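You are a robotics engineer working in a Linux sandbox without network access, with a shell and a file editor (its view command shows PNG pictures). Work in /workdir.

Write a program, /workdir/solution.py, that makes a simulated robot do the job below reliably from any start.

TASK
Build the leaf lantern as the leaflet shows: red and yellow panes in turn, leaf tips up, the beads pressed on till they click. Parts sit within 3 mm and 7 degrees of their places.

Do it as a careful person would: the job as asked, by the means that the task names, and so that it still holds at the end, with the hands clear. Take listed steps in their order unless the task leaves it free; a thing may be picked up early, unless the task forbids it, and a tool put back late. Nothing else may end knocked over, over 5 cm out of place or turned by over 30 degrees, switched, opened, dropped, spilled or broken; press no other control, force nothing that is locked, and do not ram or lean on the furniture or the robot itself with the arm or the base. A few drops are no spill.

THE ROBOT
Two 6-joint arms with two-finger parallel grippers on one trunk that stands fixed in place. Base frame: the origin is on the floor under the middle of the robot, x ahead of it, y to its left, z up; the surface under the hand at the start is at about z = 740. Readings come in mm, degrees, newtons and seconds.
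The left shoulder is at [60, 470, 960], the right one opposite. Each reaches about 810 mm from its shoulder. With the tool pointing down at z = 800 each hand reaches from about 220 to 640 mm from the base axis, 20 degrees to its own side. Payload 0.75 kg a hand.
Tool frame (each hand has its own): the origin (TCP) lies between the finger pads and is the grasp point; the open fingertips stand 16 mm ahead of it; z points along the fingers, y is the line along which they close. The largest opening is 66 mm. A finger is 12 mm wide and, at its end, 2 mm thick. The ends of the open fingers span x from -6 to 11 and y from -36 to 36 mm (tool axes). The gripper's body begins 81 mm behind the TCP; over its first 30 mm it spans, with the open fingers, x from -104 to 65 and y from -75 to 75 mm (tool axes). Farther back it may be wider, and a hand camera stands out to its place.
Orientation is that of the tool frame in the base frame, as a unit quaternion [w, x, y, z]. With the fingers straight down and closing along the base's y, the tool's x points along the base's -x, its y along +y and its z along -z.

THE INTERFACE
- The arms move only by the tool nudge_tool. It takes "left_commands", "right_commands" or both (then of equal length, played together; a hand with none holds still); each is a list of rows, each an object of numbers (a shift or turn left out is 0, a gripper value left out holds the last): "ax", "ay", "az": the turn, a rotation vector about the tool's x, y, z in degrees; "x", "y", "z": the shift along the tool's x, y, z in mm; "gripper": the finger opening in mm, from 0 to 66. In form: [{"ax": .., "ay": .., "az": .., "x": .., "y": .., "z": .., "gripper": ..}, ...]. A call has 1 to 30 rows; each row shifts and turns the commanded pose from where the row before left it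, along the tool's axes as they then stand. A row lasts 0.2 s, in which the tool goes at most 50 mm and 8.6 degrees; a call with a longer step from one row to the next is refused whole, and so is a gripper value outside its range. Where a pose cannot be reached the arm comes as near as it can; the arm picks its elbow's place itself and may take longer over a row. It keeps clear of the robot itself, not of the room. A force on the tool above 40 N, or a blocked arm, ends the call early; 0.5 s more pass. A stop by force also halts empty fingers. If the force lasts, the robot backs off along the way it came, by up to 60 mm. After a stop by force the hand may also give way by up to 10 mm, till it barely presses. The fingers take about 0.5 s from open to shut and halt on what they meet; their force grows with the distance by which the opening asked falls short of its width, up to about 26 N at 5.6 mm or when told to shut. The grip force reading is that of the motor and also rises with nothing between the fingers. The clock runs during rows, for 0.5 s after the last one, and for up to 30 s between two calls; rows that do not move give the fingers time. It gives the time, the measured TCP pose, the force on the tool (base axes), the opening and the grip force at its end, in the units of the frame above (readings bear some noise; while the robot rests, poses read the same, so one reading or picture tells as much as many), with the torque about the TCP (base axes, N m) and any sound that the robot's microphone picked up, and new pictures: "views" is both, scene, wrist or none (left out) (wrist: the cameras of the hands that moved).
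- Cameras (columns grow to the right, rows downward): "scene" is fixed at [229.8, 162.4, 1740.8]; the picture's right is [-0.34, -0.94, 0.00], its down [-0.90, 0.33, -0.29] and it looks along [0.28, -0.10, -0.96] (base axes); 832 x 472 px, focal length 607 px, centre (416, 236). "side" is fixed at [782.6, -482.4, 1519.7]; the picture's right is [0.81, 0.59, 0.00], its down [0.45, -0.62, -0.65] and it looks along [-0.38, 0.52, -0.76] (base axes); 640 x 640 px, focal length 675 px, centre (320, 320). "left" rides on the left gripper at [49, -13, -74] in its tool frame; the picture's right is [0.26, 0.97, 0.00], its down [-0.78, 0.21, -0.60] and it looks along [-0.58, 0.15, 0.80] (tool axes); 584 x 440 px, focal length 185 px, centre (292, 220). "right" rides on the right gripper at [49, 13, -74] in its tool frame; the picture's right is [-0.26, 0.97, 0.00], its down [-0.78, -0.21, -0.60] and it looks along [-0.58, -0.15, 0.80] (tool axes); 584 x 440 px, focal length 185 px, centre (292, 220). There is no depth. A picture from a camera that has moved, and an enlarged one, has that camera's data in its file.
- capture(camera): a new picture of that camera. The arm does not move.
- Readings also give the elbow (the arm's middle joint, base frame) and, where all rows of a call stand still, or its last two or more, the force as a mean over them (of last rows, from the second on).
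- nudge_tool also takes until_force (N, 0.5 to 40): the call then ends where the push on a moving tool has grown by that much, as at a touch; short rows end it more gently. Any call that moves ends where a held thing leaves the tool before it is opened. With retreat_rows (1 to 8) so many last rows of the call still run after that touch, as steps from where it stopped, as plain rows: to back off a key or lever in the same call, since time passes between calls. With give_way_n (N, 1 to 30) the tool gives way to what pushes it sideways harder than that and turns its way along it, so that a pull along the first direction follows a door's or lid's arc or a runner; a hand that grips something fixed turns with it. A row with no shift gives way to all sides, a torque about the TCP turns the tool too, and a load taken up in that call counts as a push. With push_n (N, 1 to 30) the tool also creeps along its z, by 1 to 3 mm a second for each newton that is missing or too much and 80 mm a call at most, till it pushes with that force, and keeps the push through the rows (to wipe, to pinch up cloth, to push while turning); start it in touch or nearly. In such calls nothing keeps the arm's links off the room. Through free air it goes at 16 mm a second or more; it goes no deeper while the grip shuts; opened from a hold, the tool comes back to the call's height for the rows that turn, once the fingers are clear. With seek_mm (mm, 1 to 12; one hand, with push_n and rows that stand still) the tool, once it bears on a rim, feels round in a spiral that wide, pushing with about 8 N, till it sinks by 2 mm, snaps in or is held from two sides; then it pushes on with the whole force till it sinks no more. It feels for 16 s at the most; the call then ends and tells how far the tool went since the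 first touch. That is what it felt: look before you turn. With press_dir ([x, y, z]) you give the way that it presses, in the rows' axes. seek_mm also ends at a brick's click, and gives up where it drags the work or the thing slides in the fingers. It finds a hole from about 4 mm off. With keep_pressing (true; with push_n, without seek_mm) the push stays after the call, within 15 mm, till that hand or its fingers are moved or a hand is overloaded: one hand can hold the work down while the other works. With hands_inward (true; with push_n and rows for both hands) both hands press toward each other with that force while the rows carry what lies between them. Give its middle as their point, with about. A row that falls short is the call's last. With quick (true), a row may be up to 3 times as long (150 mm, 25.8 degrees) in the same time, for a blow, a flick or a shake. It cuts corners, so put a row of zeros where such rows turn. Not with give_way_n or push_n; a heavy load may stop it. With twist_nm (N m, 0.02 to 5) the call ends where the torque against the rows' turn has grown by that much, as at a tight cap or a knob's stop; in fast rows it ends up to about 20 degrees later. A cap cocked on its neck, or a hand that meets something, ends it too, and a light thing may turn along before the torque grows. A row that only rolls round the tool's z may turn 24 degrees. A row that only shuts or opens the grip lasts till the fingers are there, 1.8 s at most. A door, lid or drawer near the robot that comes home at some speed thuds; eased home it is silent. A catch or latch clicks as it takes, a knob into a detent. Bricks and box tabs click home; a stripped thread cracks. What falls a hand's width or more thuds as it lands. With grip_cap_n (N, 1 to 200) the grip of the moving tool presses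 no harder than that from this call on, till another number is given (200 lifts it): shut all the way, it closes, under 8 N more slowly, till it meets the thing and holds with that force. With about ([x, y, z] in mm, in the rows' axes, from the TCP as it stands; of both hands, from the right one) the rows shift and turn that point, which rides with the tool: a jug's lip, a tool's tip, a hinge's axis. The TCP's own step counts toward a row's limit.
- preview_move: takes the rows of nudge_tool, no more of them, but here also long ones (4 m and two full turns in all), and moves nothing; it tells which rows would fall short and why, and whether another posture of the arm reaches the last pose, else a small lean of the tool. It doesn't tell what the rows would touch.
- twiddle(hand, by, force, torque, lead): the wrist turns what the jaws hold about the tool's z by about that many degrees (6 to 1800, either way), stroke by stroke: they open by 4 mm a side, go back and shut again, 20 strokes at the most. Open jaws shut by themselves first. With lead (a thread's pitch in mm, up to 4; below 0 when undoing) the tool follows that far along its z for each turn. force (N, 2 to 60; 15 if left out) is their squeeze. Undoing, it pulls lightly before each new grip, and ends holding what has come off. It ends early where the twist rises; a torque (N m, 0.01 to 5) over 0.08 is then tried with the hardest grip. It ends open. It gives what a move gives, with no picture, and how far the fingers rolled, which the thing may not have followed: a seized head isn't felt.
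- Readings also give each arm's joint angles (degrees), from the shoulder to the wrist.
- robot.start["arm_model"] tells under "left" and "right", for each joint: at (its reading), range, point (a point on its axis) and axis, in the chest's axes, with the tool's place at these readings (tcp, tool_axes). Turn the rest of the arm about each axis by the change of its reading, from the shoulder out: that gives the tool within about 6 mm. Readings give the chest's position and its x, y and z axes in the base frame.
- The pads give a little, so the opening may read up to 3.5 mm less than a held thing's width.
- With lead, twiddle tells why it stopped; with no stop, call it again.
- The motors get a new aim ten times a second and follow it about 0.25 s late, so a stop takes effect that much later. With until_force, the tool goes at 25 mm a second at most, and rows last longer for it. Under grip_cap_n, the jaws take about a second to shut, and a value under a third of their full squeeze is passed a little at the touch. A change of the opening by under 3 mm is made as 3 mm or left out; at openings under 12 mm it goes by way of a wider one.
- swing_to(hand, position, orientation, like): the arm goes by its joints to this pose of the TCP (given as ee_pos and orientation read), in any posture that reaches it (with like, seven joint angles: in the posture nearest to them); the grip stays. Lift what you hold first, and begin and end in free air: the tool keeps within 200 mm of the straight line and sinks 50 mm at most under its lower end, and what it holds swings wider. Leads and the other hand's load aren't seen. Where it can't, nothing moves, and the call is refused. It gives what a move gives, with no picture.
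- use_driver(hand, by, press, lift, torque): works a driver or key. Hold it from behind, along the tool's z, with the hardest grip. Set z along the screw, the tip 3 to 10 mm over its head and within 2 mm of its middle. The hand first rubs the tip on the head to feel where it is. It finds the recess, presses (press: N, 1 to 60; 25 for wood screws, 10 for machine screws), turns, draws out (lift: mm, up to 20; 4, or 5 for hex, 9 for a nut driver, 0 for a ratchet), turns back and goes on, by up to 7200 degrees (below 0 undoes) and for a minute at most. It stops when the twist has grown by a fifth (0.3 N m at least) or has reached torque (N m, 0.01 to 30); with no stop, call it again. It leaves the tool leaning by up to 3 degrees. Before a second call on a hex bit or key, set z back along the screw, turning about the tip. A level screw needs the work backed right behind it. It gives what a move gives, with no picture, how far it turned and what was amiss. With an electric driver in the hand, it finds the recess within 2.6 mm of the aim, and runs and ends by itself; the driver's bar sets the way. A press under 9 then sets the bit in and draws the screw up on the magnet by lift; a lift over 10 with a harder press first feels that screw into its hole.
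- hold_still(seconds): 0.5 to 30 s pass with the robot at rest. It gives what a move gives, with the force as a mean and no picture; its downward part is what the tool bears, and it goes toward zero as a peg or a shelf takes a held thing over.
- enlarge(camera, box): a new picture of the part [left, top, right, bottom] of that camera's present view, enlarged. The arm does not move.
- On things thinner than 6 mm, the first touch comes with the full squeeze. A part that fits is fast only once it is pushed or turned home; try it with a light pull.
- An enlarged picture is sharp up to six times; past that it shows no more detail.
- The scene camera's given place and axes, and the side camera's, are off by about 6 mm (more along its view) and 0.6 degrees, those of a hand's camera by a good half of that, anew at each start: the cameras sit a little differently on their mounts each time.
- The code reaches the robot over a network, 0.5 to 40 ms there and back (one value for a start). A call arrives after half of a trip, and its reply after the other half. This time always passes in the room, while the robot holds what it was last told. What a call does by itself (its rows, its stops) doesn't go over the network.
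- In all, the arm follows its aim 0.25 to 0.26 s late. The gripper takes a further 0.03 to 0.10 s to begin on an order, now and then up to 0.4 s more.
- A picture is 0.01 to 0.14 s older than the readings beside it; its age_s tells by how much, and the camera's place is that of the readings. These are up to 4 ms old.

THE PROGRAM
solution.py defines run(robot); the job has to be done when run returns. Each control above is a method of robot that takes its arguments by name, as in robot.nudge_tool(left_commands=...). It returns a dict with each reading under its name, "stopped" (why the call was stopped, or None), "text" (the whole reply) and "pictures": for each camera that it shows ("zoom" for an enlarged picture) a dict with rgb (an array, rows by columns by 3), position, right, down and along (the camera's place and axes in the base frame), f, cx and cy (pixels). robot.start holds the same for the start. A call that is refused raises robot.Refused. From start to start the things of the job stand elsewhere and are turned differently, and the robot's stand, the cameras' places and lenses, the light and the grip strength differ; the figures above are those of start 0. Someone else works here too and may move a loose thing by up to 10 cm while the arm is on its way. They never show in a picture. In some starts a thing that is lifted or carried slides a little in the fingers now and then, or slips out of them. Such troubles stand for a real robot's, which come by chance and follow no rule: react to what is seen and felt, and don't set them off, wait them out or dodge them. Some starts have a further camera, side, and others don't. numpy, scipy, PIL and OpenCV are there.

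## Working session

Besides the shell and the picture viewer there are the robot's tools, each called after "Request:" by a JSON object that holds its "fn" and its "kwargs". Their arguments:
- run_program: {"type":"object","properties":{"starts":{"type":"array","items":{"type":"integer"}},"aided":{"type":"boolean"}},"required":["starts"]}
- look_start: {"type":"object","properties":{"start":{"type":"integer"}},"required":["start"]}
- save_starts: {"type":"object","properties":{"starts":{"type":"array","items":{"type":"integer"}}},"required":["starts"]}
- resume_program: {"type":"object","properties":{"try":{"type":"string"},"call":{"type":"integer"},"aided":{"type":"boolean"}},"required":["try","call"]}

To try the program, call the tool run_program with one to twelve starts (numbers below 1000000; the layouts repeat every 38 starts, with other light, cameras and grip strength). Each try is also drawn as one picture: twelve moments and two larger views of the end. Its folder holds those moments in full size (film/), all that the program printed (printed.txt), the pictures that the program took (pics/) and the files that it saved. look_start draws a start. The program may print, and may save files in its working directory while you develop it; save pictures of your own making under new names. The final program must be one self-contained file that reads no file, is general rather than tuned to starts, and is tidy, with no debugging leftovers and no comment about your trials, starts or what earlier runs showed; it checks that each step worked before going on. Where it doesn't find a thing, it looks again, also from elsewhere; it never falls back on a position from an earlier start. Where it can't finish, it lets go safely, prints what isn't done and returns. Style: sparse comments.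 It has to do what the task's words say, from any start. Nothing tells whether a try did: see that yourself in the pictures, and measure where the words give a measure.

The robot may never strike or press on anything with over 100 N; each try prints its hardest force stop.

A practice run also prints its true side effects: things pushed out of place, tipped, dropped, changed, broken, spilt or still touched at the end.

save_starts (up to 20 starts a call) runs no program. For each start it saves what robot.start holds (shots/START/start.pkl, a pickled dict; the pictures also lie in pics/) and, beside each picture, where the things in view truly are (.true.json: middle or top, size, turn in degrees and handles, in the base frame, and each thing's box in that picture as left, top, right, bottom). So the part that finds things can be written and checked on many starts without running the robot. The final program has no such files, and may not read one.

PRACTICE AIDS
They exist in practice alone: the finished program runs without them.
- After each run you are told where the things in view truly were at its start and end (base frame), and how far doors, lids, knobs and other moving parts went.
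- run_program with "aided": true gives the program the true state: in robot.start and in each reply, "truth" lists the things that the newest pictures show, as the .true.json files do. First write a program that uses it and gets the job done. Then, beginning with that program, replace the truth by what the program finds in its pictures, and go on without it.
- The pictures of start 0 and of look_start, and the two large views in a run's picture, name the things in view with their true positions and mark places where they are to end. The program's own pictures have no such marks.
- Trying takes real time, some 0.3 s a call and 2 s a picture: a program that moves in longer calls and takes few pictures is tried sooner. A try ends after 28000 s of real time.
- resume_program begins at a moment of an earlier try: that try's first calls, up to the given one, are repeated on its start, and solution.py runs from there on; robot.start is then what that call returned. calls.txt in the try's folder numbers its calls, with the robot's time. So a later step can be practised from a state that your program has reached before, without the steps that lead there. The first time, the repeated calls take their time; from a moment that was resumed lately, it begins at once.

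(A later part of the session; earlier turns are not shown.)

View /workdir/runs/036_start167/film.png

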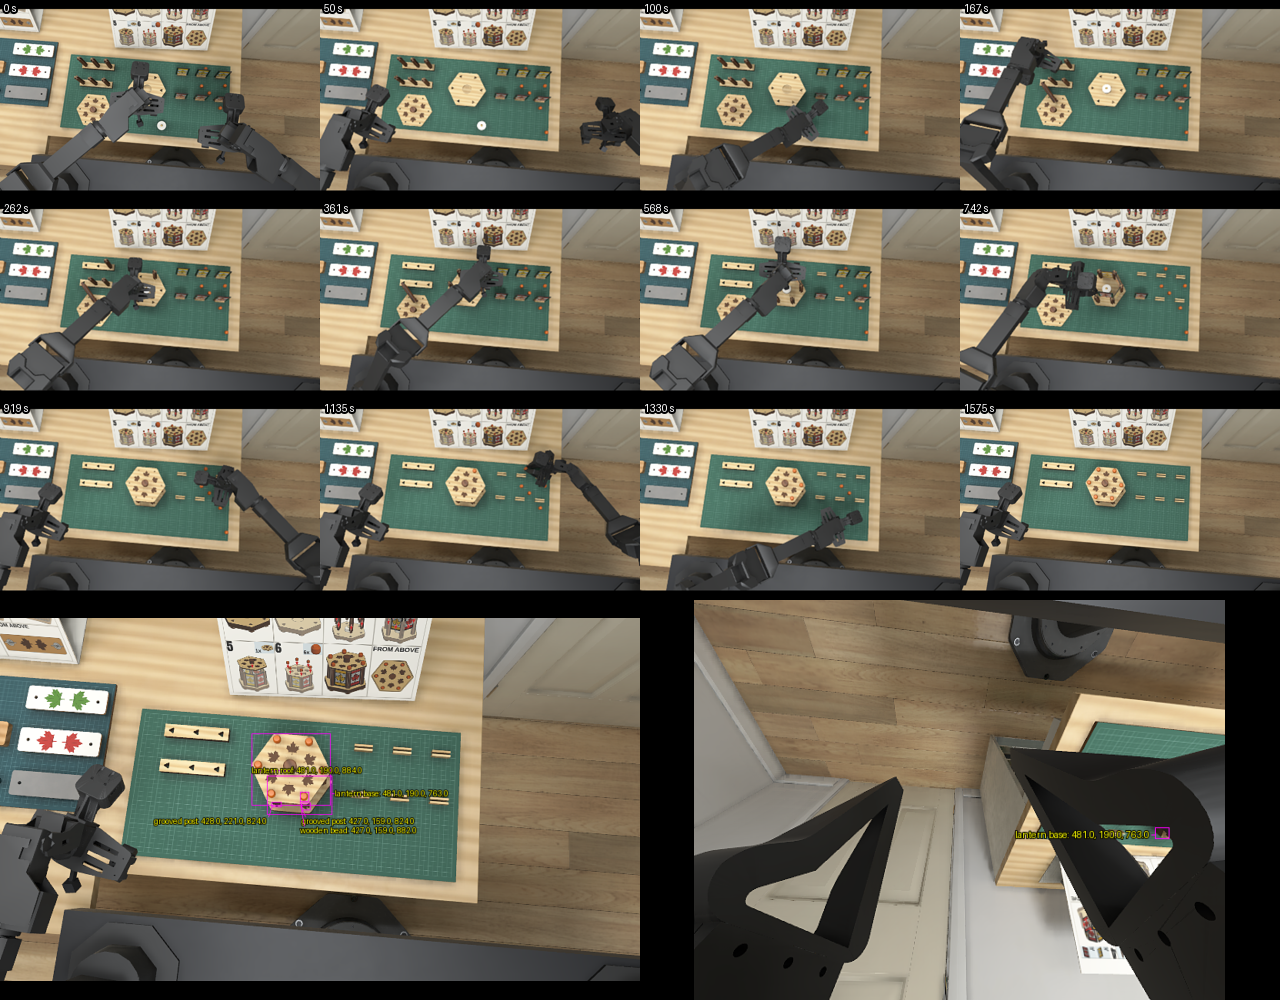

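```bash
cd /workdir; grep -E 'mat\?|MAT SLID' runs/0[2-3]*/log.txt | cut -c1-150 | tail -50; grep -c . /dev/null; for d in runs/03[2-6]*; do echo -n "$(grep -cE 'lantern .* True|locate .* True' $d/log.txt)/$(grep -cE 'lantern .* None|locate .* None' $d/log.txt)/$(grep -cE 'lantern .* False|locate .* False' $d/log.txt) "; done
```

```text
runs/024_start38/log.txt:  mat? [ 23.7   -6.38 -29.01   6.06  -9.07  -9.43] 13096.213358443989
runs/024_start38/log.txt:  mat? [ -9.36 -11.99 -19.44 -16.02 -16.53  23.19] 60303.378049692845
runs/024_start38/log.txt:  mat? [ -2.68   0.29 -23.92   0.15  -0.23  -0.12] 1287.526391881268
runs/024_start46/log.txt:  mat? [ -6.09   4.66 -13.55   1.63   2.05   0.03] 1139.5174313565649
runs/025_start38/log.txt:  mat? [-12.38   5.06 -19.12  -0.06  -0.2    0.03] 1100.370644478763
runs/025_start38/log.txt:  mat? [-12.19   5.16 -19.12  -0.05  -0.18   0.05] 1080.9977936045238
runs/025_start38/log.txt:  mat? [  1.63  -4.47 -24.02 -24.33 -11.41  -9.59] 45332.42459675871
runs/025_start38/log.txt:  mat? [  1.83  -4.38 -24.22  -0.1   -0.09   0.13] 1429.2052210060192
runs/025_start38/log.txt:  mat? [  4.15 -24.18 -21.56   1.45  -1.06   1.12] 3311.1547775356826
runs/025_start38/log.txt:  mat? [ -5.75  -4.18 -21.36   0.38  -0.2    0.21] 1138.1310310321053
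runs/025_start38/log.txt:  mat? [ -4.97  -8.76 -26.06   9.34  -4.37   6.64] 15400.196526080266
runs/025_start38/log.txt:  mat? [  5.04   1.33 -26.17   0.36  -0.17   0.2 ] 1937.9610908343866
runs/025_start40/log.txt:  mat? [ 7.94 -2.62 -0.37 -0.05 -0.04 -0.72] 507.9180845073356
runs/025_start40/log.txt:  MAT SLID [ 2.76  3.52 -0.02 -0.01 -0.   -0.73]
runs/025_start40/log.txt:  mat? [11.57 21.05  0.1   0.   -0.02  6.08] 1523.6890967094198
runs/025_start40/log.txt:  MAT SLID [ 29.49 -29.7    0.09  -0.    -0.     5.93]
runs/025_start40/log.txt:  mat? [ 3.1  -0.45 -0.79 -0.18 -0.01 -0.41] 126.78312193613779
runs/025_start40/log.txt:  MAT SLID [ 2.3   2.58  0.07 -0.   -0.   -0.41]
runs/025_start43/log.txt:  mat? [ 22.43  21.47 -30.36  -0.02   0.01  -0.54] 10733.784300208972
runs/025_start43/log.txt:  mat? [  2.63   1.18 -31.26  -0.7    5.72   7.11] 10207.230967857593
runs/025_start43/log.txt:  mat? [-11.92 -21.33  -0.42  -0.04  -0.08  -4.38] 1010.1339307060772
runs/025_start43/log.txt:  MAT SLID [-17.54   7.62   0.03   0.    -0.    -4.37]
runs/025_start43/log.txt:  mat? [ 14.09 -23.97 -34.08  12.66 -16.63  -6.63] 38891.08418334132
runs/025_start43/log.txt:  mat? [  4.08   5.93 -33.98  10.26 -16.01  -5.07] 32502.17654493221
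runs/025_start46/log.txt:  mat? [ 0.18 -9.88  0.12 -0.06  0.2   0.11] 914.2966806712894
runs/025_start46/log.txt:  MAT SLID [  0.63 -10.78   0.12  -0.    -0.01   0.08]
runs/025_start46/log.txt:  mat? [-0.54 10.16 -0.4  -0.14 -0.17 -0.01] 534.8005521431286
runs/025_start46/log.txt:  MAT SLID [-0.11  9.81 -0.01 -0.   -0.   -0.01]
runs/028_start39/log.txt:  mat? [ -1.91  -2.63 -20.6    0.01  -0.1   -0.18] 2415.09120507574
runs/028_start39/log.txt:  mat? [ -2.01  -2.64 -20.5   -0.02  -0.11  -0.17] 2370.773390943487
runs/028_start39/log.txt:  mat? [-16.4  -17.26 -25.    -0.13   0.06   0.14] 4789.927682225387
runs/028_start39/log.txt:  mat? [  3.8    2.74 -25.2   -0.1   -0.     0.03] 3557.2363520990416
runs/028_start56/log.txt:  mat? [ -6.65 -14.64 -31.1    0.11  -0.01   0.08] 3453.859566059326
runs/028_start56/log.txt:  mat? [ -6.85   5.06 -31.1    0.02  -0.06   0.08] 3500.397848231441
runs/028_start57/log.txt:  mat? [  4.6  -18.13 -27.93   0.1   -0.15  -0.1 ] 6908.273754429403
runs/028_start57/log.txt:  mat? [ -5.2    1.86 -28.03  86.94 -44.27 -46.  ] 1175405.9699173025
runs/029_start52/log.txt:  mat? [ 21.29 -10.72 -23.76  -0.04  -0.05   0.01] 12230.677823513493
runs/029_start52/log.txt:  mat? [  1.39  -0.82 -23.96 -13.67   4.41  -0.58] 26772.067839281204
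runs/036_start164/log.txt:  mat? [ -0.77  -2.59 -22.13   0.02   0.04   0.12] 3716.765864981299
runs/036_start164/log.txt:  mat? [-20.47 -12.49 -21.93   0.11  -0.02   0.08] 6586.414732666689
runs/036_start164/log.txt:  mat? [ -5.11 -19.99 -26.38   0.08   0.05   0.11] 5901.135172946728
runs/036_start164/log.txt:  mat? [-14.91   0.11 -26.58 -21.56 -21.27 -11.6 ] 88823.34643201005
runs/036_start166/log.txt:  mat? [ -0.01 -10.16   4.55   0.37   0.59   0.01] 458.9042924031162
runs/036_start167/log.txt:  mat? [ -0.08 -20.18  -0.14   0.    -0.02   0.04] 1941.7193504873246
runs/036_start167/log.txt:  MAT SLID [  0.01 -20.32  -0.01  -0.    -0.     0.04]
0
51/4/0 61/3/0 106/0/0 112/2/0 107/7/0 106/4/0 102/4/0 106/2/0 100/4/0 26/0/0 29/0/0 50/0/0 41/0/0 29/0/0 32/0/0 32/0/0 30/0/0 68/6/0 118/10/0 74/2/0 3/0/0 65/0/0 80/6/0 123/1/0 63/10/0 92/14/0 109/1/0 101/3/0 115/1/0 115/1/1 96/5/0 121/3/0 113/3/0 101/5/0 101/7/0 100/5/0 117/2/0 
```

```bash
cd /workdir && ls && wc -l src/*.py && cat src/c_arm.py
```

```text
__pycache__
a.txt
b.txt
bl.sh
build.py
clean_v1.py
dev.py
e1.py
e2.py
e3.py
e4.py
e5.py
ed1.py
ed2.py
ed3.py
ed4.py
ed5.py
ed6.py
ed7.py
exp_beads.py
exp_drop.py
exp_rec.py
fake.py
fallen.pkl
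lib.py
lint.py
log.txt
mc.py
mont.py
pics
plot.py
runs
shots
show.py
sol_dev_keep.py
solution.py
src
src_bak1
src_bak10
src_bak11
src_bak2
src_bak3
src_bak4
src_bak5
src_bak6
src_bak7
src_bak8
src_bak9
start0
sub.py
summ.py
t1.py
t10.py
t11.py
t12.py
t13.py
t14.py
t15.py
t16.py
t17.py
t18.py
t19.py
t2.py
t20.py
t21.py
t22.py
t23.py
t24.py
t25.py
t26.py
t27.py
t28.py
t29.py
t3.py
t30.py
t31.py
t32.py
t33.py
t34.py
t35.py
t36.py
t37.py
t38.py
t39.py
t4.py
t40.py
t41.py
t42.py
t43.py
t44.py
t45.py
t46.py
t47.py
t48.py
t49.py
t5.py
t50.py
t51.py
t52.py
t53.py
t54.py
t6.py
t7.py
t8.py
t9.py
t_fit.py
t_fr.py
t_g2.py
t_g3.py
t_g4.py
t_grid.py
t_hand.py
t_rect.py
    97 src/a_geom.py
   210 src/b_view.py
   480 src/c_arm.py
   228 src/d_shapes.py
   179 src/e_sight.py
   269 src/f_bench.py
   264 src/g_plan.py
    87 src/h_moves.py
   703 src/i_job.py
    15 src/z_main.py
  2532 total


# ---------------------------------------------------------------- arms

JOINTS = [0, 1, 3, 4, 5, 6]
SURFACE = 745.0


class Trouble(Exception):
    """A step that did not work as meant."""


class Defeat(Exception):
    """The job can't be finished."""


class Lost(Trouble):
    def __init__(self, thing, how):
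        super().__init__("the %s %s" % (thing.kind.name, how))
        self.thing = thing


def angle_about(axis, a, b):
    return math.atan2(axis @ np.cross(a, b), a @ b - (a @ axis) * (b @ axis))


class Chain:
    """An arm's kinematics as its motors see it, in the base frame."""

    def __init__(self, model, chest):
        self.axes = unit(np.array(model["axis"])[JOINTS])
        self.points = np.array(model["point"])[JOINTS] + chest
        self.limits = np.array(model["range"])[JOINTS] * RAD
        u, _, vt = np.linalg.svd(np.array(model["tool_axes"]).T)
        self.home = frame(u @ vt, np.array(model["tcp"]) + chest)
        self.home, self.axes, self.points = self.links(-np.array(model["at"])[JOINTS] * RAD)
        self.shoulder, self.elbow, self.wrist = self.points[[1, 2, 4]]
        self.wrist_in_tool = apply(inv(self.home), self.wrist)

    def links(self, q):
        """The tool's pose, and each joint's axis and point."""
        R, p = np.eye(3), np.zeros(3)
        axes, points = np.empty((6, 3)), np.empty((6, 3))
        for i in range(6):
            axes[i], points[i] = R @ self.axes[i], R @ self.points[i] + p
            R = R @ rot(self.axes[i] * q[i])
            p = points[i] - R @ self.points[i]
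        return frame(R, p) @ self.home, axes, points

    def fk(self, q):
        return self.links(q)[0]

    def jacobian(self, q):
        T, axes, points = self.links(q)
        return T, np.r_[np.cross(axes, T[:3, 3] - points).T, axes.T]

    def load(self, q):
        """Roughly the torque of gravity on each joint."""
        T, axes, points = self.links(q)
        centres = [(points[1] + points[2]) / 2, (points[2] + points[4]) / 2, points[4], apply(T, (-10, 0, -110))]
        carried = np.array([[0, 0, 0, 0], [1.5, 1, .5, 1], [0, 1, .5, 1], [0, 0, 0, 1], [0, 0, 0, 1], [0, 0, 0, 0]])
        lever = carried @ np.array(centres) - carried.sum(1)[:, None] * points
        return 0.00981 * (axes[:, 1] * lever[:, 0] - axes[:, 0] * lever[:, 1])

    def ik(self, T):
        """Joint angles with the elbow up and the wrist bent down; None out of reach."""
        a = self.axes
        goal = apply(T, self.wrist_in_tool) - self.shoulder
        upper, fore = self.elbow - self.shoulder, self.wrist - self.elbow
        cos = (goal @ goal - upper @ upper - fore @ fore) / (2 * math.sqrt((upper @ upper) * (fore @ fore)))
        if abs(cos) > 1:
            return None
        q = np.zeros(6)
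        q[0] = angle_about(a[0], np.cross(a[1], EZ), goal)
        q[2] = math.acos(cos) - angle_about(a[2], upper, fore)
        q[1] = angle_about(a[1], upper + rot(a[2] * q[2]) @ fore, rot(-a[0] * q[0]) @ goal)
        rest = (rot(a[0] * q[0]) @ rot(a[1] * (q[1] + q[2]))).T @ T[:3, :3] @ self.home[:3, :3].T
        aim = rest @ a[5]
        q[4] = math.acos(np.clip(aim @ a[5], -1, 1))
        q[3] = angle_about(a[3], rot(a[4] * q[4]) @ a[5], aim)
        q[5] = angle_about(a[5], a[4], (rot(a[3] * q[3]) @ rot(a[4] * q[4])).T @ rest @ a[4])
        return q


class Calibration:
    """Kalman filter from motor angles to the true pose over the mat.

    State: joint offsets 0:6, sag 6:12, stand 12:18, camera mount 18:24, link lengths 24:26, and joint
    offsets that hold only near the last picture 26:32.
    """

    LOCAL = 0.09 * RAD

    def __init__(self, chain, mount):
        self.chain, self.mount = chain, mount
        self.x = np.zeros(32)
        self.x[14] = -SURFACE
        spread = np.r_[np.array([1, 1, 1, 3, 3, 3]) * RAD, np.array([0, .1, .15, .5, .5, 0]) * RAD,
                       15, 15, 8, np.array([.1, .1, 1]) * RAD, 3, 3, 3, [.35 * RAD] * 3, 1, 1, [self.LOCAL] * 6]
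        self.P = np.diag(spread ** 2)
        self.seen_at = np.zeros(6)

    def nearness(self, q):
        return math.exp(-np.linalg.norm(q - self.seen_at) / (25 * RAD))

    def offsets(self, q):
        return self.x[:6] + self.x[6:12] * self.chain.load(q) + self.x[26:] * self.nearness(q)

    def stand(self):
        return frame(rot(self.x[15:18]), self.x[12:15])

    def stretch(self, points):
        return unit(points[[2, 4]] - points[[1, 2]])

    def tool(self, q):
        T, _, points = self.chain.links(q + self.offsets(q))
        T[:3, 3] += self.x[24:26] @ self.stretch(points)
        return self.stand() @ T

    def lens(self):
        return nudged(self.mount, self.x[18:24])

    def joints(self, T):
        T = inv(self.stand()) @ T
        true = self.chain.ik(T)
        if true is None:
            return None
        true = self.chain.ik(shift(*-self.x[24:26] @ self.stretch(self.chain.links(true)[2])) @ T)
        if true is None:
            return None
        return true - self.offsets(true - self.offsets(true - self.x[:6]))

    def expect(self, q):
        """The camera's pose at q, its derivative by the state, and its covariance."""
        fade = np.r_[np.ones(26), [self.nearness(q)] * 6]
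        self.x *= fade
        self.P = self.P * np.outer(fade, fade) + np.diag((1 - fade ** 2) * self.LOCAL ** 2)
        self.seen_at = q.copy()
        tool, stand = self.tool(q), self.stand()
        T = tool @ self.lens()
        _, axes, points = self.chain.links(q + self.offsets(q))
        axes, points = axes @ stand[:3, :3].T, apply(stand, points)
        J = np.r_[np.cross(axes, T[:3, 3] - points).T, axes.T]
        H = np.zeros((6, 32))
        H[:, :6], H[:, 6:12], H[:, 26:] = J, J * self.chain.load(q), J
        H[:, 12:18] = np.eye(6)
        H[:3, 15:18] = np.cross(np.eye(3), T[:3, 3] - stand[:3, 3]).T
        H[:3, 18:21] = H[3:, 21:24] = tool[:3, :3]
        H[:3, 24:26] = self.stretch(points).T
        return T, H, H @ self.P @ H.T + np.diag([.15 ** 2] * 3 + [(.05 * RAD) ** 2] * 3)

    def loosen(self, at, shifts, degrees):
        """Allow for the mat having slid, and turned about a point."""
        root = np.zeros((32, 3))
        root[12, 0] = root[13, 1] = shifts
        root[12:18, 2] = np.r_[np.cross(EZ, self.x[12:15] - at), EZ] * degrees * RAD
        self.P = self.P + root @ root.T

    def learn(self, q, seen, cov, gate=60):
        for _ in range(3):
            T, H, S = self.expect(q)
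            e, S = gap(T, seen), S + cov
            if _ == 0:
                before, self.surprise = self.x.copy(), e @ np.linalg.solve(S, e)
                if self.surprise > gate:
                    return False
            K = np.linalg.solve(S, H @ self.P).T
            self.x = before + K @ (e + H @ (self.x - before))
        self.P = self.P - K @ H @ self.P
        self.P = (self.P + self.P.T) / 2
        return True


class Bands:
    """Kalman filter for how far a command has to lead each joint to move it one way.

    State: four terms a joint 0:24 (a constant, its load, and its friction without and with load), and a shift
    of the whole command 24:27.
    """

    LOADS = np.array([1, 13, 6, 1.5, 1.5, 1])
    SPREAD = np.outer([.08, .3, .15, .08, .12, .08], [1, 1, .7, .7]).ravel() * RAD
    NOISE = np.array([.12, .15, .14, .3, .2, .3]) * RAD

    def __init__(self, chain):
        self.chain = chain
        self.x = np.r_[0, 0, .14, 0, -.15, -.45, .6, .5, .1, 0, .3, 0,
                       0, 0, .12, 0, -.05, 0, .24, 0, 0, 0, .14, 0, 0, 0, 0] * RAD
        self.P = np.diag(np.r_[self.SPREAD, 1, 1, 1] ** 2)

    def restart(self):
        self.x[24:], self.P = 0, block_diag(self.P[:24, :24], np.eye(3))

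    def terms(self, q, way):
        load, way = self.chain.load(q) / self.LOADS, way * np.ones(6)
        own = np.c_[np.ones(6), load, way, way * np.abs(load)]
        return np.c_[(np.eye(6)[:, :, None] * own).reshape(6, 24), np.linalg.pinv(self.chain.jacobian(q)[1])[:, :3]]

    def lead(self, q, way):
        return self.terms(q, way) @ self.x

    def learn(self, q, way, lead, moved):
        H = self.terms(q, way)[moved]
        self.P += np.diag(np.r_[self.SPREAD * 0.03, 0.1, 0.1, 0.1] ** 2)
        S = H @ self.P @ H.T + np.diag(self.NOISE[moved] ** 2) + H[:, 24:] @ H[:, 24:].T / 16
        gain, limit = np.linalg.solve(S, H @ self.P).T, 3 * np.sqrt(np.diag(S))
        self.x += gain @ np.clip(lead[moved] - H @ self.x, -limit, limit)
        self.P -= gain @ H @ self.P
        self.P = (self.P + self.P.T) / 2


class Ears:
    """Whether a click was heard lately, and how many beads are on, going by their clicks and pops."""

    def __init__(self):
        self.clicked, self.beads_on = False, 0

    def listen(self, reply):
        heard = " ".join(line for line in reply["text"].splitlines() if line.startswith("heard"))
        clicks = heard.count("snap") + heard.count("click")
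        self.clicked |= clicks > 0
        self.beads_on = max(0, self.beads_on + clicks - heard.count("pop"))
        return reply


class Arm:
    """One arm. Poses are true poses over the mat; commands allow for each joint's dead band."""

    STIFFNESS = np.array([43, 265, 227, 100, 100, 10]) * 1000

    def __init__(self, robot, side, ears):
        self.robot, self.side, self.ears, self.other = robot, side, ears, None
        self.chain = Chain(robot.start["arm_model"][side], np.array(robot.start["chest position"]))
        self.read(robot.start)
        self.cal = Calibration(self.chain, inv(self.chain.fk(self.q)) @ View(robot.start["pictures"][side]).told)
        self.command = self.q.copy()
        self.bands, self.hand = Bands(self.chain), Hand(side)
        self.opening = self.width
        self.locks, self.tone = 0, np.array([0, 0, 4.6])
        self.thing = self.hold = self.grasp = self.held_width = None
        self.parked = False

    def read(self, reply):
        w, x, y, z = reply[self.side + "_orientation"]
        self.q = np.array(reply[self.side + "_joint angles"])[JOINTS] * RAD
        self.refine(frame(Rotation.from_quat([x, y, z, w]).as_matrix(), reply[self.side + "_ee_pos"]), 0.04, 0.04)
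        self.width = reply[self.side + "_gripper_width"]
        self.force = np.array(reply.get(self.side + "_mean force", reply[self.side + "_contact_force"]))

    def refine(self, told, turn_noise, joint_noise):
        T, J = self.chain.jacobian(self.q)
        w = 1 / np.r_[[0.06] * 3, [turn_noise * RAD] * 3]
        A = np.r_[J * w[:, None], np.eye(6) / (joint_noise * RAD)]
        self.q = self.q + np.linalg.lstsq(A, np.r_[gap(T, told) * w, np.zeros(6)], rcond=None)[0]

    def take_in(self, reply):
        self.read(reply)
        self.other.read(reply)
        self.ears.listen(reply)
        ODD(reply)  # dev
        return not reply["stopped"] and "out of reach" not in reply["text"]

    @property
    def pose(self):
        return self.cal.tool(self.q)

    def held(self, slack):
        return self.grasp._replace(pose=inv(self.hold), slack=slack)

    def forearm(self, q):
        wrist, elbow = apply(self.cal.stand(), self.chain.links(q)[2][[4, 2]])
        along = unit(elbow - wrist)
        across = unit(np.cross(along, EZ))
        return frame(np.c_[across, np.cross(along, across), along], wrist)

    def solids(self, q=None):
        q = self.q if q is None else q
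        return self.hand.solids(self.cal.tool(q), self.width) + [(FOREARM.solids[0], self.forearm(q))]

    def trunk(self):
        return [(solid, self.cal.stand()) for solid in TRUNK]

    def rest(self):
        """Tell the motors to stay where they are, which also makes their command known."""
        self.bands.restart()
        self.command = self.q + self.bands.lead(self.q, 0)
        T = self.chain.fk(self.command)
        x, y, z, w = Rotation.from_matrix(T[:3, :3]).as_quat()
        try:
            self.take_in(self.robot.swing_to(hand=self.side, position=T[:3, 3].tolist(), orientation=[w, x, y, z]))
        except self.robot.Refused:
            self.command = self.q.copy()

    def send(self, commands, pause=0, grip=None, **options):
        """Play joint commands, one a row."""
        T, rows = self.chain.fk(self.command), []
        for self.command in commands:
            d = gap(T, self.chain.fk(self.command))
            n = int(max(np.linalg.norm(d[:3]) / 48, np.linalg.norm(d[3:]) / (8.3 * RAD))) + 1
            for _ in range(n):
                step = np.r_[d[:3] @ T[:3, :3], d[3:] @ T[:3, :3] / RAD] / n
                rows.append(dict(zip(("x", "y", "z", "ax", "ay", "az"), map(float, step))))
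                T = nudged(T, d / n)
        rows += [{} for _ in range(pause)]
        if grip is not None:
            rows[0]["gripper"] = self.opening = float(grip)
        for i in range(0, len(rows), 30):
            if not self.take_in(self.robot.nudge_tool(**{self.side + "_commands": rows[i:i + 30]}, **options)):
                self.rest()
                return False
        return True

    def follow(self, path, free=True, **options):
        """Go through joint angles, leading each joint by its dead band; in free air, learn those bands."""
        commands, anchor, way, run = [], self.q.copy(), np.zeros(6), np.zeros(6)
        for q in path:
            moves = np.abs(q - anchor) > 0.04 * RAD
            run = np.where(moves & (np.sign(q - anchor) != way), 0, run) + moves * np.abs(q - anchor)
            way, anchor = np.where(moves, np.sign(q - anchor), way), np.where(moves, q, anchor)
            commands.append(anchor + self.bands.lead(q, way))
        q0, c0 = self.q.copy(), self.command.copy()  # dev
        done = self.send(commands, **options)
        MOVES.append((self.side, free, len(path), options.get('pause', 0), q0, c0, anchor, way, run, commands[-1], self.q.copy(), self.chain.load(anchor), self.jacobian(self.pose[:3, 3]), self.robot.n))  # dev
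        if done and free and np.linalg.norm(gap(self.chain.fk(anchor), self.chain.fk(self.q))[:3]) > 18:
            P('  SHORT', gap(self.chain.fk(anchor), self.chain.fk(self.q)) / DEG)  # dev
            self.rest()
            return False
        if done and free:
            strayed = (way == 0) & (np.abs(self.q - anchor) > 0.4 * RAD)
            way = np.where(strayed, np.sign(self.q - anchor), way)
            self.bands.learn(anchor, way, self.command - self.q, strayed | (run > 0.15 * RAD))
        return done

    def reachable(self, T, bend=17, wrist=13):
        q = self.cal.joints(T)
        if q is None or q[2] < bend * RAD or q[4] < wrist * RAD:
            return None
        room = np.minimum(q - self.chain.limits[:, 0], self.chain.limits[:, 1] - q)
        return q if room.min() > (bend / 8) ** 2 * RAD else None

    @staticmethod
    def fractions(rows):
        n = int(rows * 1.25 + 1.5)
        speed = np.minimum(1, np.minimum(np.arange(n) + 1, n - np.arange(n) - 0.5) / max(1, min(3, n / 3)))
        return np.cumsum(speed) / speed.sum()

    def straight(self, A, B, step=25):
        """Joint angles along a straight line; None if it leaves the arm's reach."""
        d = gap(A, B)
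        rows = max(np.linalg.norm(d[:3]) / step, np.linalg.norm(d[3:]) / (5 * RAD))
        path = [self.reachable(nudged(A, d * s), 1, 0) for s in np.r_[0, self.fractions(rows)]]
        within = all(q is not None for q in path + [self.reachable(B, 6, 4)])
        if within and np.abs(np.diff(path, axis=0)).max() < 40 * RAD:
            return path[1:]

    def curved(self, a, b):
        """Joint angles evenly from a to b."""
        along = [self.chain.fk(a + (b - a) * s) for s in np.linspace(0, 1, 6)]
        d = np.array([gap(A, B) for A, B in zip(along, along[1:])])
        rows = max(np.linalg.norm(d[:, :3], axis=1).sum() / 36, np.linalg.norm(d[:, 3:], axis=1).sum() / (7 * RAD),
                   np.abs(b - a).max() / (9 * RAD))
        return [a + (b - a) * s for s in self.fractions(rows)]

    def line(self, T, step=25, **options):
        path = self.straight(self.pose, T, step)
        if path is None:
            raise Trouble("no straight way for the %s arm" % self.side)
        return self.follow(path, **options)

    def jacobian(self, point):
        _, axes, points = self.chain.links(self.q + self.cal.offsets(self.q))
        return np.r_[np.cross(axes, apply(inv(self.cal.stand()), point) - points).T, axes.T]

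    def settle(self, T, tip=(0, 0, 0), tol=(0.6, 1.5, 0.8), tries=9):
        """Bring the tool's point tip to where pose T has it; tol is level and upright mm, and degrees."""
        weight = 1 / np.r_[tol[0], tol[0], tol[1], [tol[2] * RAD] * 3]
        at, boost = shift(*tip), 1
        for n in range(tries + 1):
            now = self.pose @ at
            e = gap(now, T @ at) * weight
            off = max(np.linalg.norm(e[:2]), abs(e[2]), np.linalg.norm(e[3:]))
            self.off = off  # dev
            if off < 1 + 0.08 * n or n == tries:
                break
            J = self.jacobian(now[:3, 3]) * weight[:, None]
            best = None
            for used in map(np.array, itertools.product((False, True), repeat=6)):
                dq, A = np.zeros(6), J[:, used]
                dq[used] = np.linalg.solve(A.T @ A + np.eye(used.sum()) / (3 * RAD) ** 2, A.T @ e)
                cost = np.sum((J @ dq - e) ** 2) + np.sum((A * 0.05 * RAD) ** 2) + 0.01 * used.sum()
                if best is None or cost < best[0]:
                    best = cost, dq
            before = self.q
            self.follow([before + best[1] * boost], pause=1)
            boost = min(boost + 0.7, 3) if np.linalg.norm(J @ (self.q - before)) < 0.3 * off else 1

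    def descend(self, T, tip):
        """A short way down to T in which the shoulder doesn't rise, as it would then give way at the least touch."""
        path = self.straight(self.pose, T, 4)
        if path is None:
            raise Trouble("no straight way for the %s arm" % self.side)
        J = self.jacobian(apply(self.pose, tip)) / np.r_[1, 1, 1, [5 * RAD] * 3][:, None]
        trade = np.insert(np.linalg.lstsq(np.delete(J, 1, 1), -J[:, 1], rcond=None)[0], 1, 1)
        return self.follow([q + trade * max(0, self.q[1] - q[1]) for q in path], free=False, pause=1)

    def press(self, q, point, force, aside):
        """From the joint angles q, bear down on a point with a force through their springs, aiming so far aside."""
        J = self.jacobian(point)[:3]
        give = J.T / self.STIFFNESS[:, None]
        lead = self.bands.lead(q, np.r_[0, 0.6, 0, 0, 0, 0])
        goal = q + give @ (np.linalg.solve(J @ give, aside) - force * EZ) + lead
        return self.send([(self.command + goal) / 2, goal], pause=2)

    def grip(self, opening, **options):
        self.send([], pause=2, grip=opening, **options)
        return self.width

    def picture(self, pic):
        view = View(pic)
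        self.refine(view.told @ inv(self.cal.mount), 0.01, 0.5)
        view.q, view.T = self.q, self.pose @ self.cal.lens()
        view.mask(self.hand.seen_solids(self.pose, self.width + (1 if self.thing else 0)))
        return view

    def capture(self):
        """A picture; a second one after a pause if the first is at odds with the readings."""
        for first in (True, False):
            view = self.picture(self.ears.listen(self.robot.capture(camera=self.side))["pictures"][self.side])
            view.balance(self.tone)
            view.locked, self.tone = self.true_up(view), view.tone
            if not first or view.locked is not False:
                break
            self.send([], pause=2)
        view.T = self.pose @ self.cal.lens()
        return view

    def enlarge(self, view, pts, margin=8):
        """An enlarged picture of these points, or None if view doesn't hold them or that gains little."""
        px = view.project(pts[view.local(pts)[:, 2] > 5])
        if not len(px):
            return None
        low = np.maximum(px.min(0) - margin, 0).astype(int)
        high = np.minimum(px.max(0) + margin, view.size - 1).astype(int) + 1
        if (high - low).min() < 12 or ((high - low) / view.size).max() > 0.7:
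            return None
        reply = self.ears.listen(self.robot.enlarge(camera=self.side, box=np.r_[low, high].tolist()))
        zoom = self.picture(reply["pictures"]["zoom"])
        px = np.stack(np.meshgrid(*np.linspace(10, zoom.size - 10, 30).T), -1)
        same = view.colours(view.project(apply(view.T, zoom.rays(px))))
        zoom.tone = view.tone + np.median(tones(zoom.colours(px)) - tones(same), (0, 1))
        return zoom

    def true_up(self, view):
        """Learn from the mat's grid where the arm truly is. None if it isn't seen, False if it is at odds."""
        self.cal.loosen(self.pose[:3, 3], 0.03, 0.005)
        guess, _, S = self.cal.expect(view.q)
        spread = np.sqrt(np.diag(S))
        sure = spread[:3].max() < 1.5 and spread[3:].max() < 0.6 * RAD
        for lost in (False, True)[not sure:]:
            found = grid_pose(view, guess, lost)
            if found is not None and self.cal.learn(view.q, *found):
                self.locks += 1
                return True
        if found is None or not sure:
            return None
        slid = copy.deepcopy(self.cal)
        slid.loosen(guess[:3, 3], 10, 1.5)
        P('  mat?', gap(guess, found[0]) / DEG, self.cal.surprise)  # dev
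        if not slid.learn(view.q, *found, gate=25):
            return False
        self.other.cal.x[12:18] += slid.x[12:18] - self.cal.x[12:18]
        self.other.cal.loosen(guess[:3, 3], 0.5, 0.15)
        P('  MAT SLID', (slid.x[12:18] - self.cal.x[12:18]) / DEG)  # dev
        self.cal = slid
        return True


def pointing(p, yaw=0.0, tilt=0.0):
    """The tool at p, fingers down, then tilted so that they point toward the heading yaw."""
    return upright(p, yaw) @ frame(np.diag([-1.0, 1, -1])) @ turn(EY, -tilt)
```

```bash
cd /workdir && cat src/a_geom.py src/b_view.py
```

```text
"""Builds the leaf lantern: tea light, posts, panes, roof, beads.

The hand cameras see the grid of the cutting mat, which tells where each hand truly is; all poses are over that mat.
The parts are found by fitting their outlines to the pictures. Each step is planned from the present state, and checked.
"""
import collections
import copy
import functools
import heapq
import itertools
import math

import cv2
import numpy as np
from scipy import ndimage
from scipy.linalg import block_diag
from scipy.spatial import ConvexHull, cKDTree
from scipy.spatial.transform import Rotation

cv2.setNumThreads(1)
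RAD = math.pi / 180
EX, EY, EZ = np.eye(3)


# ---------------------------------------------------------------- geometry

def unit(v):
    v = np.asarray(v, float)
    return v / np.linalg.norm(v, axis=-1, keepdims=True)


def rot(vec):
    return cv2.Rodrigues(np.asarray(vec, float).reshape(3, 1))[0]


def rotvec(R):
    return Rotation.from_matrix(R[:3, :3]).as_rotvec()


def frame(R=None, p=(0, 0, 0)):
    T = np.eye(4)
    if R is not None:
        T[:3, :3] = R
    T[:3, 3] = p
    return T


def shift(x=0.0, y=0.0, z=0.0):
    return frame(None, (x, y, z))


def turn(axis, degrees):
    return frame(rot(np.asarray(axis, float) * degrees * RAD))


def raised(T, dz):
    return shift(z=dz) @ T


def inv(T):
    R = T[:3, :3].T
    return frame(R, -R @ T[:3, 3])


def apply(T, pts):
    return np.asarray(pts, float) @ T[:3, :3].T + T[:3, 3]


def nudged(T, d):
    """T shifted by d[:3] and turned by d[3:] about its own origin, in outer axes."""
    return frame(rot(d[3:]) @ T[:3, :3], T[:3, 3] + d[:3])


def gap(A, B):
    """The d for which nudged(A, d) is B."""
    return np.r_[B[:3, 3] - A[:3, 3], rotvec(B[:3, :3] @ A[:3, :3].T)]


def heading(T):
    return math.degrees(math.atan2(T[1, 0], T[0, 0]))


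def lean(T):
    return math.degrees(math.acos(min(1.0, max(-1.0, T[2, 2]))))


def wrap(a, period=360.0):
    return (a + period / 2) % period - period / 2


def upright(p, yaw=0.0):
    return shift(*p) @ turn(EZ, yaw)


def ring(radius, z=0.0, n=6, phase=0.0):
    a = (phase + np.arange(n) * 360.0 / n) * RAD
    return np.c_[radius * np.cos(a), radius * np.sin(a), np.full(n, float(z))]


# ---------------------------------------------------------------- pictures

HORIZON = 900.0


def soft(x, low, high):
    return np.clip((x - low) / (high - low), 0, 1)


def tones(rgb):
    """Logarithms of red over green, green over blue, and brightness."""
    r, g, b = np.moveaxis(rgb.astype(np.float32) + 4, -1, 0)
    return np.stack([np.log(r / g), np.log(g / b), np.log((r + g + b) / 3)], -1)


TINTS = {
    "green": lambda r, y, v: soft(r, -.08, -.2) * soft(y, -.08, .02),
    "wood": lambda r, y, v: soft(v, .1, .45) * soft(r, -.18, -.05) * soft(r, .42, .28) * soft(y, .9, .6),
    "white": lambda r, y, v: soft(v, .2, .55) * soft(r, -.2, -.1) * soft(y + r, .24, .12),
    "brown": lambda r, y, v: soft(v, .3, -.1) * soft(r, .03, .16) * soft(r, .9, .65) * soft(y, 1, .7),
    "black": lambda r, y, v: soft(v, -.3, -.8) * soft(r, .4, .2),
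    "grey": lambda r, y, v: np.maximum(TINTS["black"](r, y, v),
                                       soft(v, .7, .1) * soft(r, -.25, -.12) * soft(r + y, .4, .25)),
    "any": lambda r, y, v: 0 * v + 0.6,
    "orange": lambda r, y, v: soft(v, -.85, -.5) * soft(r, .22, .36) * soft(y, .17, .32) * soft(y, 1.7, 1.3),
    "rust": lambda r, y, v: soft(v, -2.2, -1.6) * soft(r, .22, .36) * soft(y, .12, .25) * soft(y, 1.9, 1.5),
    "red": lambda r, y, v: soft(r, .45, .7) * soft(y - r, -.1, -.3) * soft(v, -1.3, -.9),
    "yellow": lambda r, y, v: soft(y - r, .5, .9) * soft(v, -.9, -.5),
}


def is_green(rgb):
    r, g, b = cv2.split(cv2.GaussianBlur(rgb, (0, 0), 1.2).astype(np.float32) + 2)
    return (g > 1.16 * r) & (g > 0.98 * b) & (g < 1.6 * b) & (g > 22)


class View:
    """A picture with its camera's pose T (x right, y down, z along the view)."""

    def __init__(self, pic):
        self.rgb = np.asarray(pic["rgb"])
        self.smooth = cv2.GaussianBlur(self.rgb, (0, 0), 0.7)
        self.f, self.c = float(pic["f"]), np.array([pic["cx"], pic["cy"]], float) - 0.5
        u, _, vt = np.linalg.svd(np.c_[pic["right"], pic["down"], pic["along"]])
        self.T = self.told = frame(u @ vt, pic["position"])
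        self.size = np.array(self.rgb.shape[1::-1])
        self.tone, self.free = np.array([0, 0, 4.6]), True

    def balance(self, tone):
        """Take the colour cast and the exposure from the mat, if enough of it shows."""
        mat = self.smooth[::3, ::3][is_green(self.rgb)[::3, ::3]]
        self.tone = tone if len(mat) < 800 else (np.median(tones(mat), 0) - (-0.4, 0.13, 0)) * (0.6, 0.6, 1)

    def depths(self, solids, grow):
        """For each cell of 4 by 4 pixels, how far along the view these bodies are."""
        px = np.stack(np.meshgrid(np.arange(2, self.size[0], 4), np.arange(2, self.size[1], 4)), -1)
        far = apply(self.T, HORIZON * self.rays(px.reshape(-1, 2)))
        return HORIZON * free_share(self.T[:3, 3], far, solids, grow).reshape(px.shape[:2])

    def mask(self, solids):
        """Leave out the parts of the picture that these bodies cover."""
        self.free = self.free & (self.depths(solids, 1.2) == HORIZON)

    def local(self, pts):
        return (np.asarray(pts, float) - self.T[:3, 3]) @ self.T[:3, :3]

    def project(self, pts):
        p = self.local(pts)
        return self.f * p[..., :2] / np.maximum(p[..., 2:], 1e-3) + self.c

    def rays(self, px):
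        px = np.asarray(px, float)
        return np.concatenate([(px - self.c) / self.f, np.ones(px.shape[:-1] + (1,))], -1)

    def shows(self, px):
        at = np.clip(px, 3, self.size - 5)
        cell = (at // 4).astype(int)
        return (at == px).all(-1) & self.free[cell[..., 1], cell[..., 0]]

    def colours(self, px):
        px = np.clip(px, 0, self.size - 1).astype(np.float32)
        return cv2.remap(self.smooth, px[..., 0], px[..., 1], cv2.INTER_LINEAR)

    def tint(self, name, rgb):
        return TINTS[name](*np.moveaxis(tones(rgb) - self.tone.astype(np.float32), -1, 0))


def grid_ridges(view):
    """Points on the mat's printed lines: their places, directions and contrasts."""
    mask = cv2.erode(is_green(view.rgb).astype(np.uint8), np.ones((5, 5), np.uint8))
    g = np.log(view.rgb.astype(np.float32).sum(2) + 12)
    g = cv2.GaussianBlur(g, (0, 0), 1.0)
    d1, d2, mid = np.array([-0.5, 0, 0.5]), np.array([1.0, -2, 1]), np.array([0.0, 1, 0])
    gx, gy, xx, yy, xy = (cv2.sepFilter2D(g, -1, a, b) for a, b in
                          ((d1, mid), (mid, d1), (d2, mid), (mid, d2), (d1, d1)))
    root = np.sqrt((xx - yy) ** 2 / 4 + xy ** 2)
    strong, weak = root - (xx + yy) / 2, root + (xx + yy) / 2
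    v, u = np.nonzero((mask > 0) & (strong > 0.012) & (np.abs(weak) < 0.35 * strong))
    a = 0.5 * np.arctan2(2 * xy[v, u], (xx - yy)[v, u]) + math.pi / 2
    n = np.c_[np.cos(a), np.sin(a)]
    t = (gx[v, u] * n[:, 0] + gy[v, u] * n[:, 1]) / strong[v, u]
    keep = np.abs(t) < 0.55
    return (np.c_[u, v] + t[:, None] * n)[keep], a[keep] + math.pi / 2, strong[v, u][keep]


def line_planes(view, px, angle):
    """Normals of the planes through the camera and lines of the picture."""
    return unit(np.cross(view.rays(px), np.c_[np.cos(angle), np.sin(angle), np.zeros(len(px))]))


def grid_turn(view, px, angle, R):
    """The camera's orientation from long straight runs of the grid's lines."""
    some = slice(None, None, 1 + len(px) // 500)
    at, along = px[some].copy(), angle[some].copy()
    near = cKDTree(px).query(at, min(len(px), 300))[1]
    for length, width in ((5, 1.2), (9, 0.9), (15, 0.7), (25, 0.6), (40, 0.5)):
        cos, sin = np.cos(along)[:, None], np.sin(along)[:, None]
        dx, dy = np.moveaxis(px[near] - at[:, None], -1, 0)
        s, t = dx * cos + dy * sin, dy * cos - dx * sin
        parallel = np.abs(np.sin(angle[near] - along[:, None])) < 0.3
        w = (np.abs(s) < length) * np.exp(-0.5 * (t / width) ** 2) * parallel
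        count = w.sum(1) + 1e-6
        s0, t0 = (w * s).sum(1) / count, (w * t).sum(1) / count
        spread = (w * (s - s0[:, None]) ** 2).sum(1) + 1
        slope = (w * (s - s0[:, None]) * t).sum(1) / spread
        at += (t0 - slope * s0)[:, None] * np.c_[-sin, cos]
        along += np.arctan(slope)
    planes = line_planes(view, at, along)
    for scale in (0.15, 0.1, 0.06, 0.04, 0.02, 0.015, 0.01, 0.01):
        n = planes @ R.T
        axis = (np.abs(n[:, 0]) > np.abs(n[:, 1])).astype(int)
        e, J = n[np.arange(len(n)), axis], np.cross(n, np.eye(3)[axis])
        w = spread * (count > 12) / (1 + (e / scale) ** 2) ** 2
        R = rot(np.linalg.solve((J.T * w) @ J + np.eye(3), -(J.T * w) @ e)) @ R
    return R


def fit_grid(view, rays, strength, axis, R, p, centre, stages):
    """Fit the camera to the nearest grid lines, first round centre and then ever wider."""
    rows, R0 = np.arange(len(rays)), R
    for reach, scale in stages:
        d = rays @ R.T
        hit = d * (-p[2] / d[:, 2:])
        at = (hit + p)[rows, axis]
        e = wrap(at, 10)
        grad = np.eye(3)[axis] - np.outer(d[rows, axis] / d[:, 2], EZ)
        J = np.c_[grad, np.cross(hit, grad)]
        coarse = np.linalg.norm(grad, axis=1) * (hit @ R[:, 2]) / view.f
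        w = np.minimum(strength, 0.06) / 0.06 * (coarse < 2.0) / coarse ** 2
        w *= np.exp(-0.5 * np.sum(((hit + p)[:, :2] - centre) ** 2, 1) / reach ** 2)
        w /= (1 + (e / (scale * np.maximum(coarse, 0.8))) ** 2) ** 2
        hold = np.r_[1e-3, 1e-3, 1e-3, [3 / RAD ** 2] * 3]
        H = (J.T * w) @ J + np.diag(hold)
        step = np.linalg.solve(H, -(J.T * w) @ e - hold * np.r_[0, 0, 0, rotvec(R @ R0.T)])
        p, R = p + step[:3], rot(step[3:]) @ R
    sharp = coarse < 2.0
    fits = sharp & (np.abs(e) < 0.6 * np.maximum(coarse, 0.7))
    share = min(fits[axis == k].sum() / (sharp[axis == k].sum() + 15) for k in (0, 1))
    return share, frame(R, p), np.linalg.inv(H), fits, at, coarse


def grid_pose(view, guess, lost):
    """The camera's pose over the mat (the plane z = 0, bold lines at multiples of 50) and its covariance."""
    px, angle, strength = grid_ridges(view)
    if len(px) < 300:
        return None
    R, p = guess[:3, :3], guess[:3, 3]
    if lost:
        R = grid_turn(view, px, angle, R)
    rays, n = view.rays(px), np.abs(line_planes(view, px, angle) @ R.T)
    down = -(unit(rays) @ R.T)[:, 2]
    coarse = p[2] / np.maximum(down, 1e-3) ** 1.5 / view.f / np.linalg.norm(rays, axis=1) ** 1.5
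    keep = (down > 0.2) & (coarse < 2.4) & (n[:, :2].min(1) < 0.2)
    rays, strength, coarse, axis = rays[keep], strength[keep], coarse[keep], (n[keep, 0] < n[keep, 1]).astype(int)
    if min((axis == 0).sum(), (axis == 1).sum()) < 100:
        return None

    # Seeds: patches of the mat, and the heights at which their lines fall in step with a 10 mm pitch.
    d = rays @ R.T
    spot = -d[:, :2] / d[:, 2:]
    slope = spot[np.arange(len(spot)), axis]
    heights = p[2] + (np.arange(-30, 30.1, 0.5) if lost else np.arange(-2, 2.1, 0.5))
    some = slice(None, None, 1 + len(spot) // 1500)
    waves = np.exp(2j * math.pi / 10 * np.outer(heights, slope[some]))
    seeds = []
    for centre in spot[np.argsort(coarse)[:len(spot) * 2 // 3:len(spot) // 18]]:
        near = np.exp(-0.5 * np.sum((spot[some] - centre) ** 2, 1) * (p[2] / (35 if lost else 80)) ** 2)
        sums = np.stack([waves @ (near * (axis[some] == k)) for k in (0, 1)], 1)
        best = np.argmax(np.abs(sums).prod(1))
        at = p[:2] + wrap(-np.angle(sums[best]) * 10 / (2 * math.pi) - p[:2], 10)
        seeds.append((np.abs(sums[best]).prod(), np.r_[at, heights[best]], at + centre * heights[best]))
    stages = [(30, 1.5), (40, 1.2), (55, 1), (75, 1), (100, 1), (150, .8), (300, .6), (900, .4), (900, .4), (900, .3)]
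    stages = stages if lost else stages[4:]
    for _, start, centre in sorted(seeds, key=lambda s: -s[0])[:7:2]:
        share, T, cov, fits, at, coarse = fit_grid(view, rays, strength, axis, R, start, centre, stages)
        if share > 0.78:
            break
    else:
        return None
    for k in (0, 1):
        pitch = 10
        if lost:
            m = fits & (axis == k)
            line, level = np.round(at[m] / 10).astype(int) % 5, strength[m] * coarse[m]
            T[k, 3] -= 10 * np.argmax([np.median(level[line == i]) if (line == i).sum() > 8 else 0 for i in range(5)])
            pitch = 50
        T[k, 3] = guess[k, 3] + wrap(T[k, 3] - guess[k, 3], pitch)
    return T, cov
```

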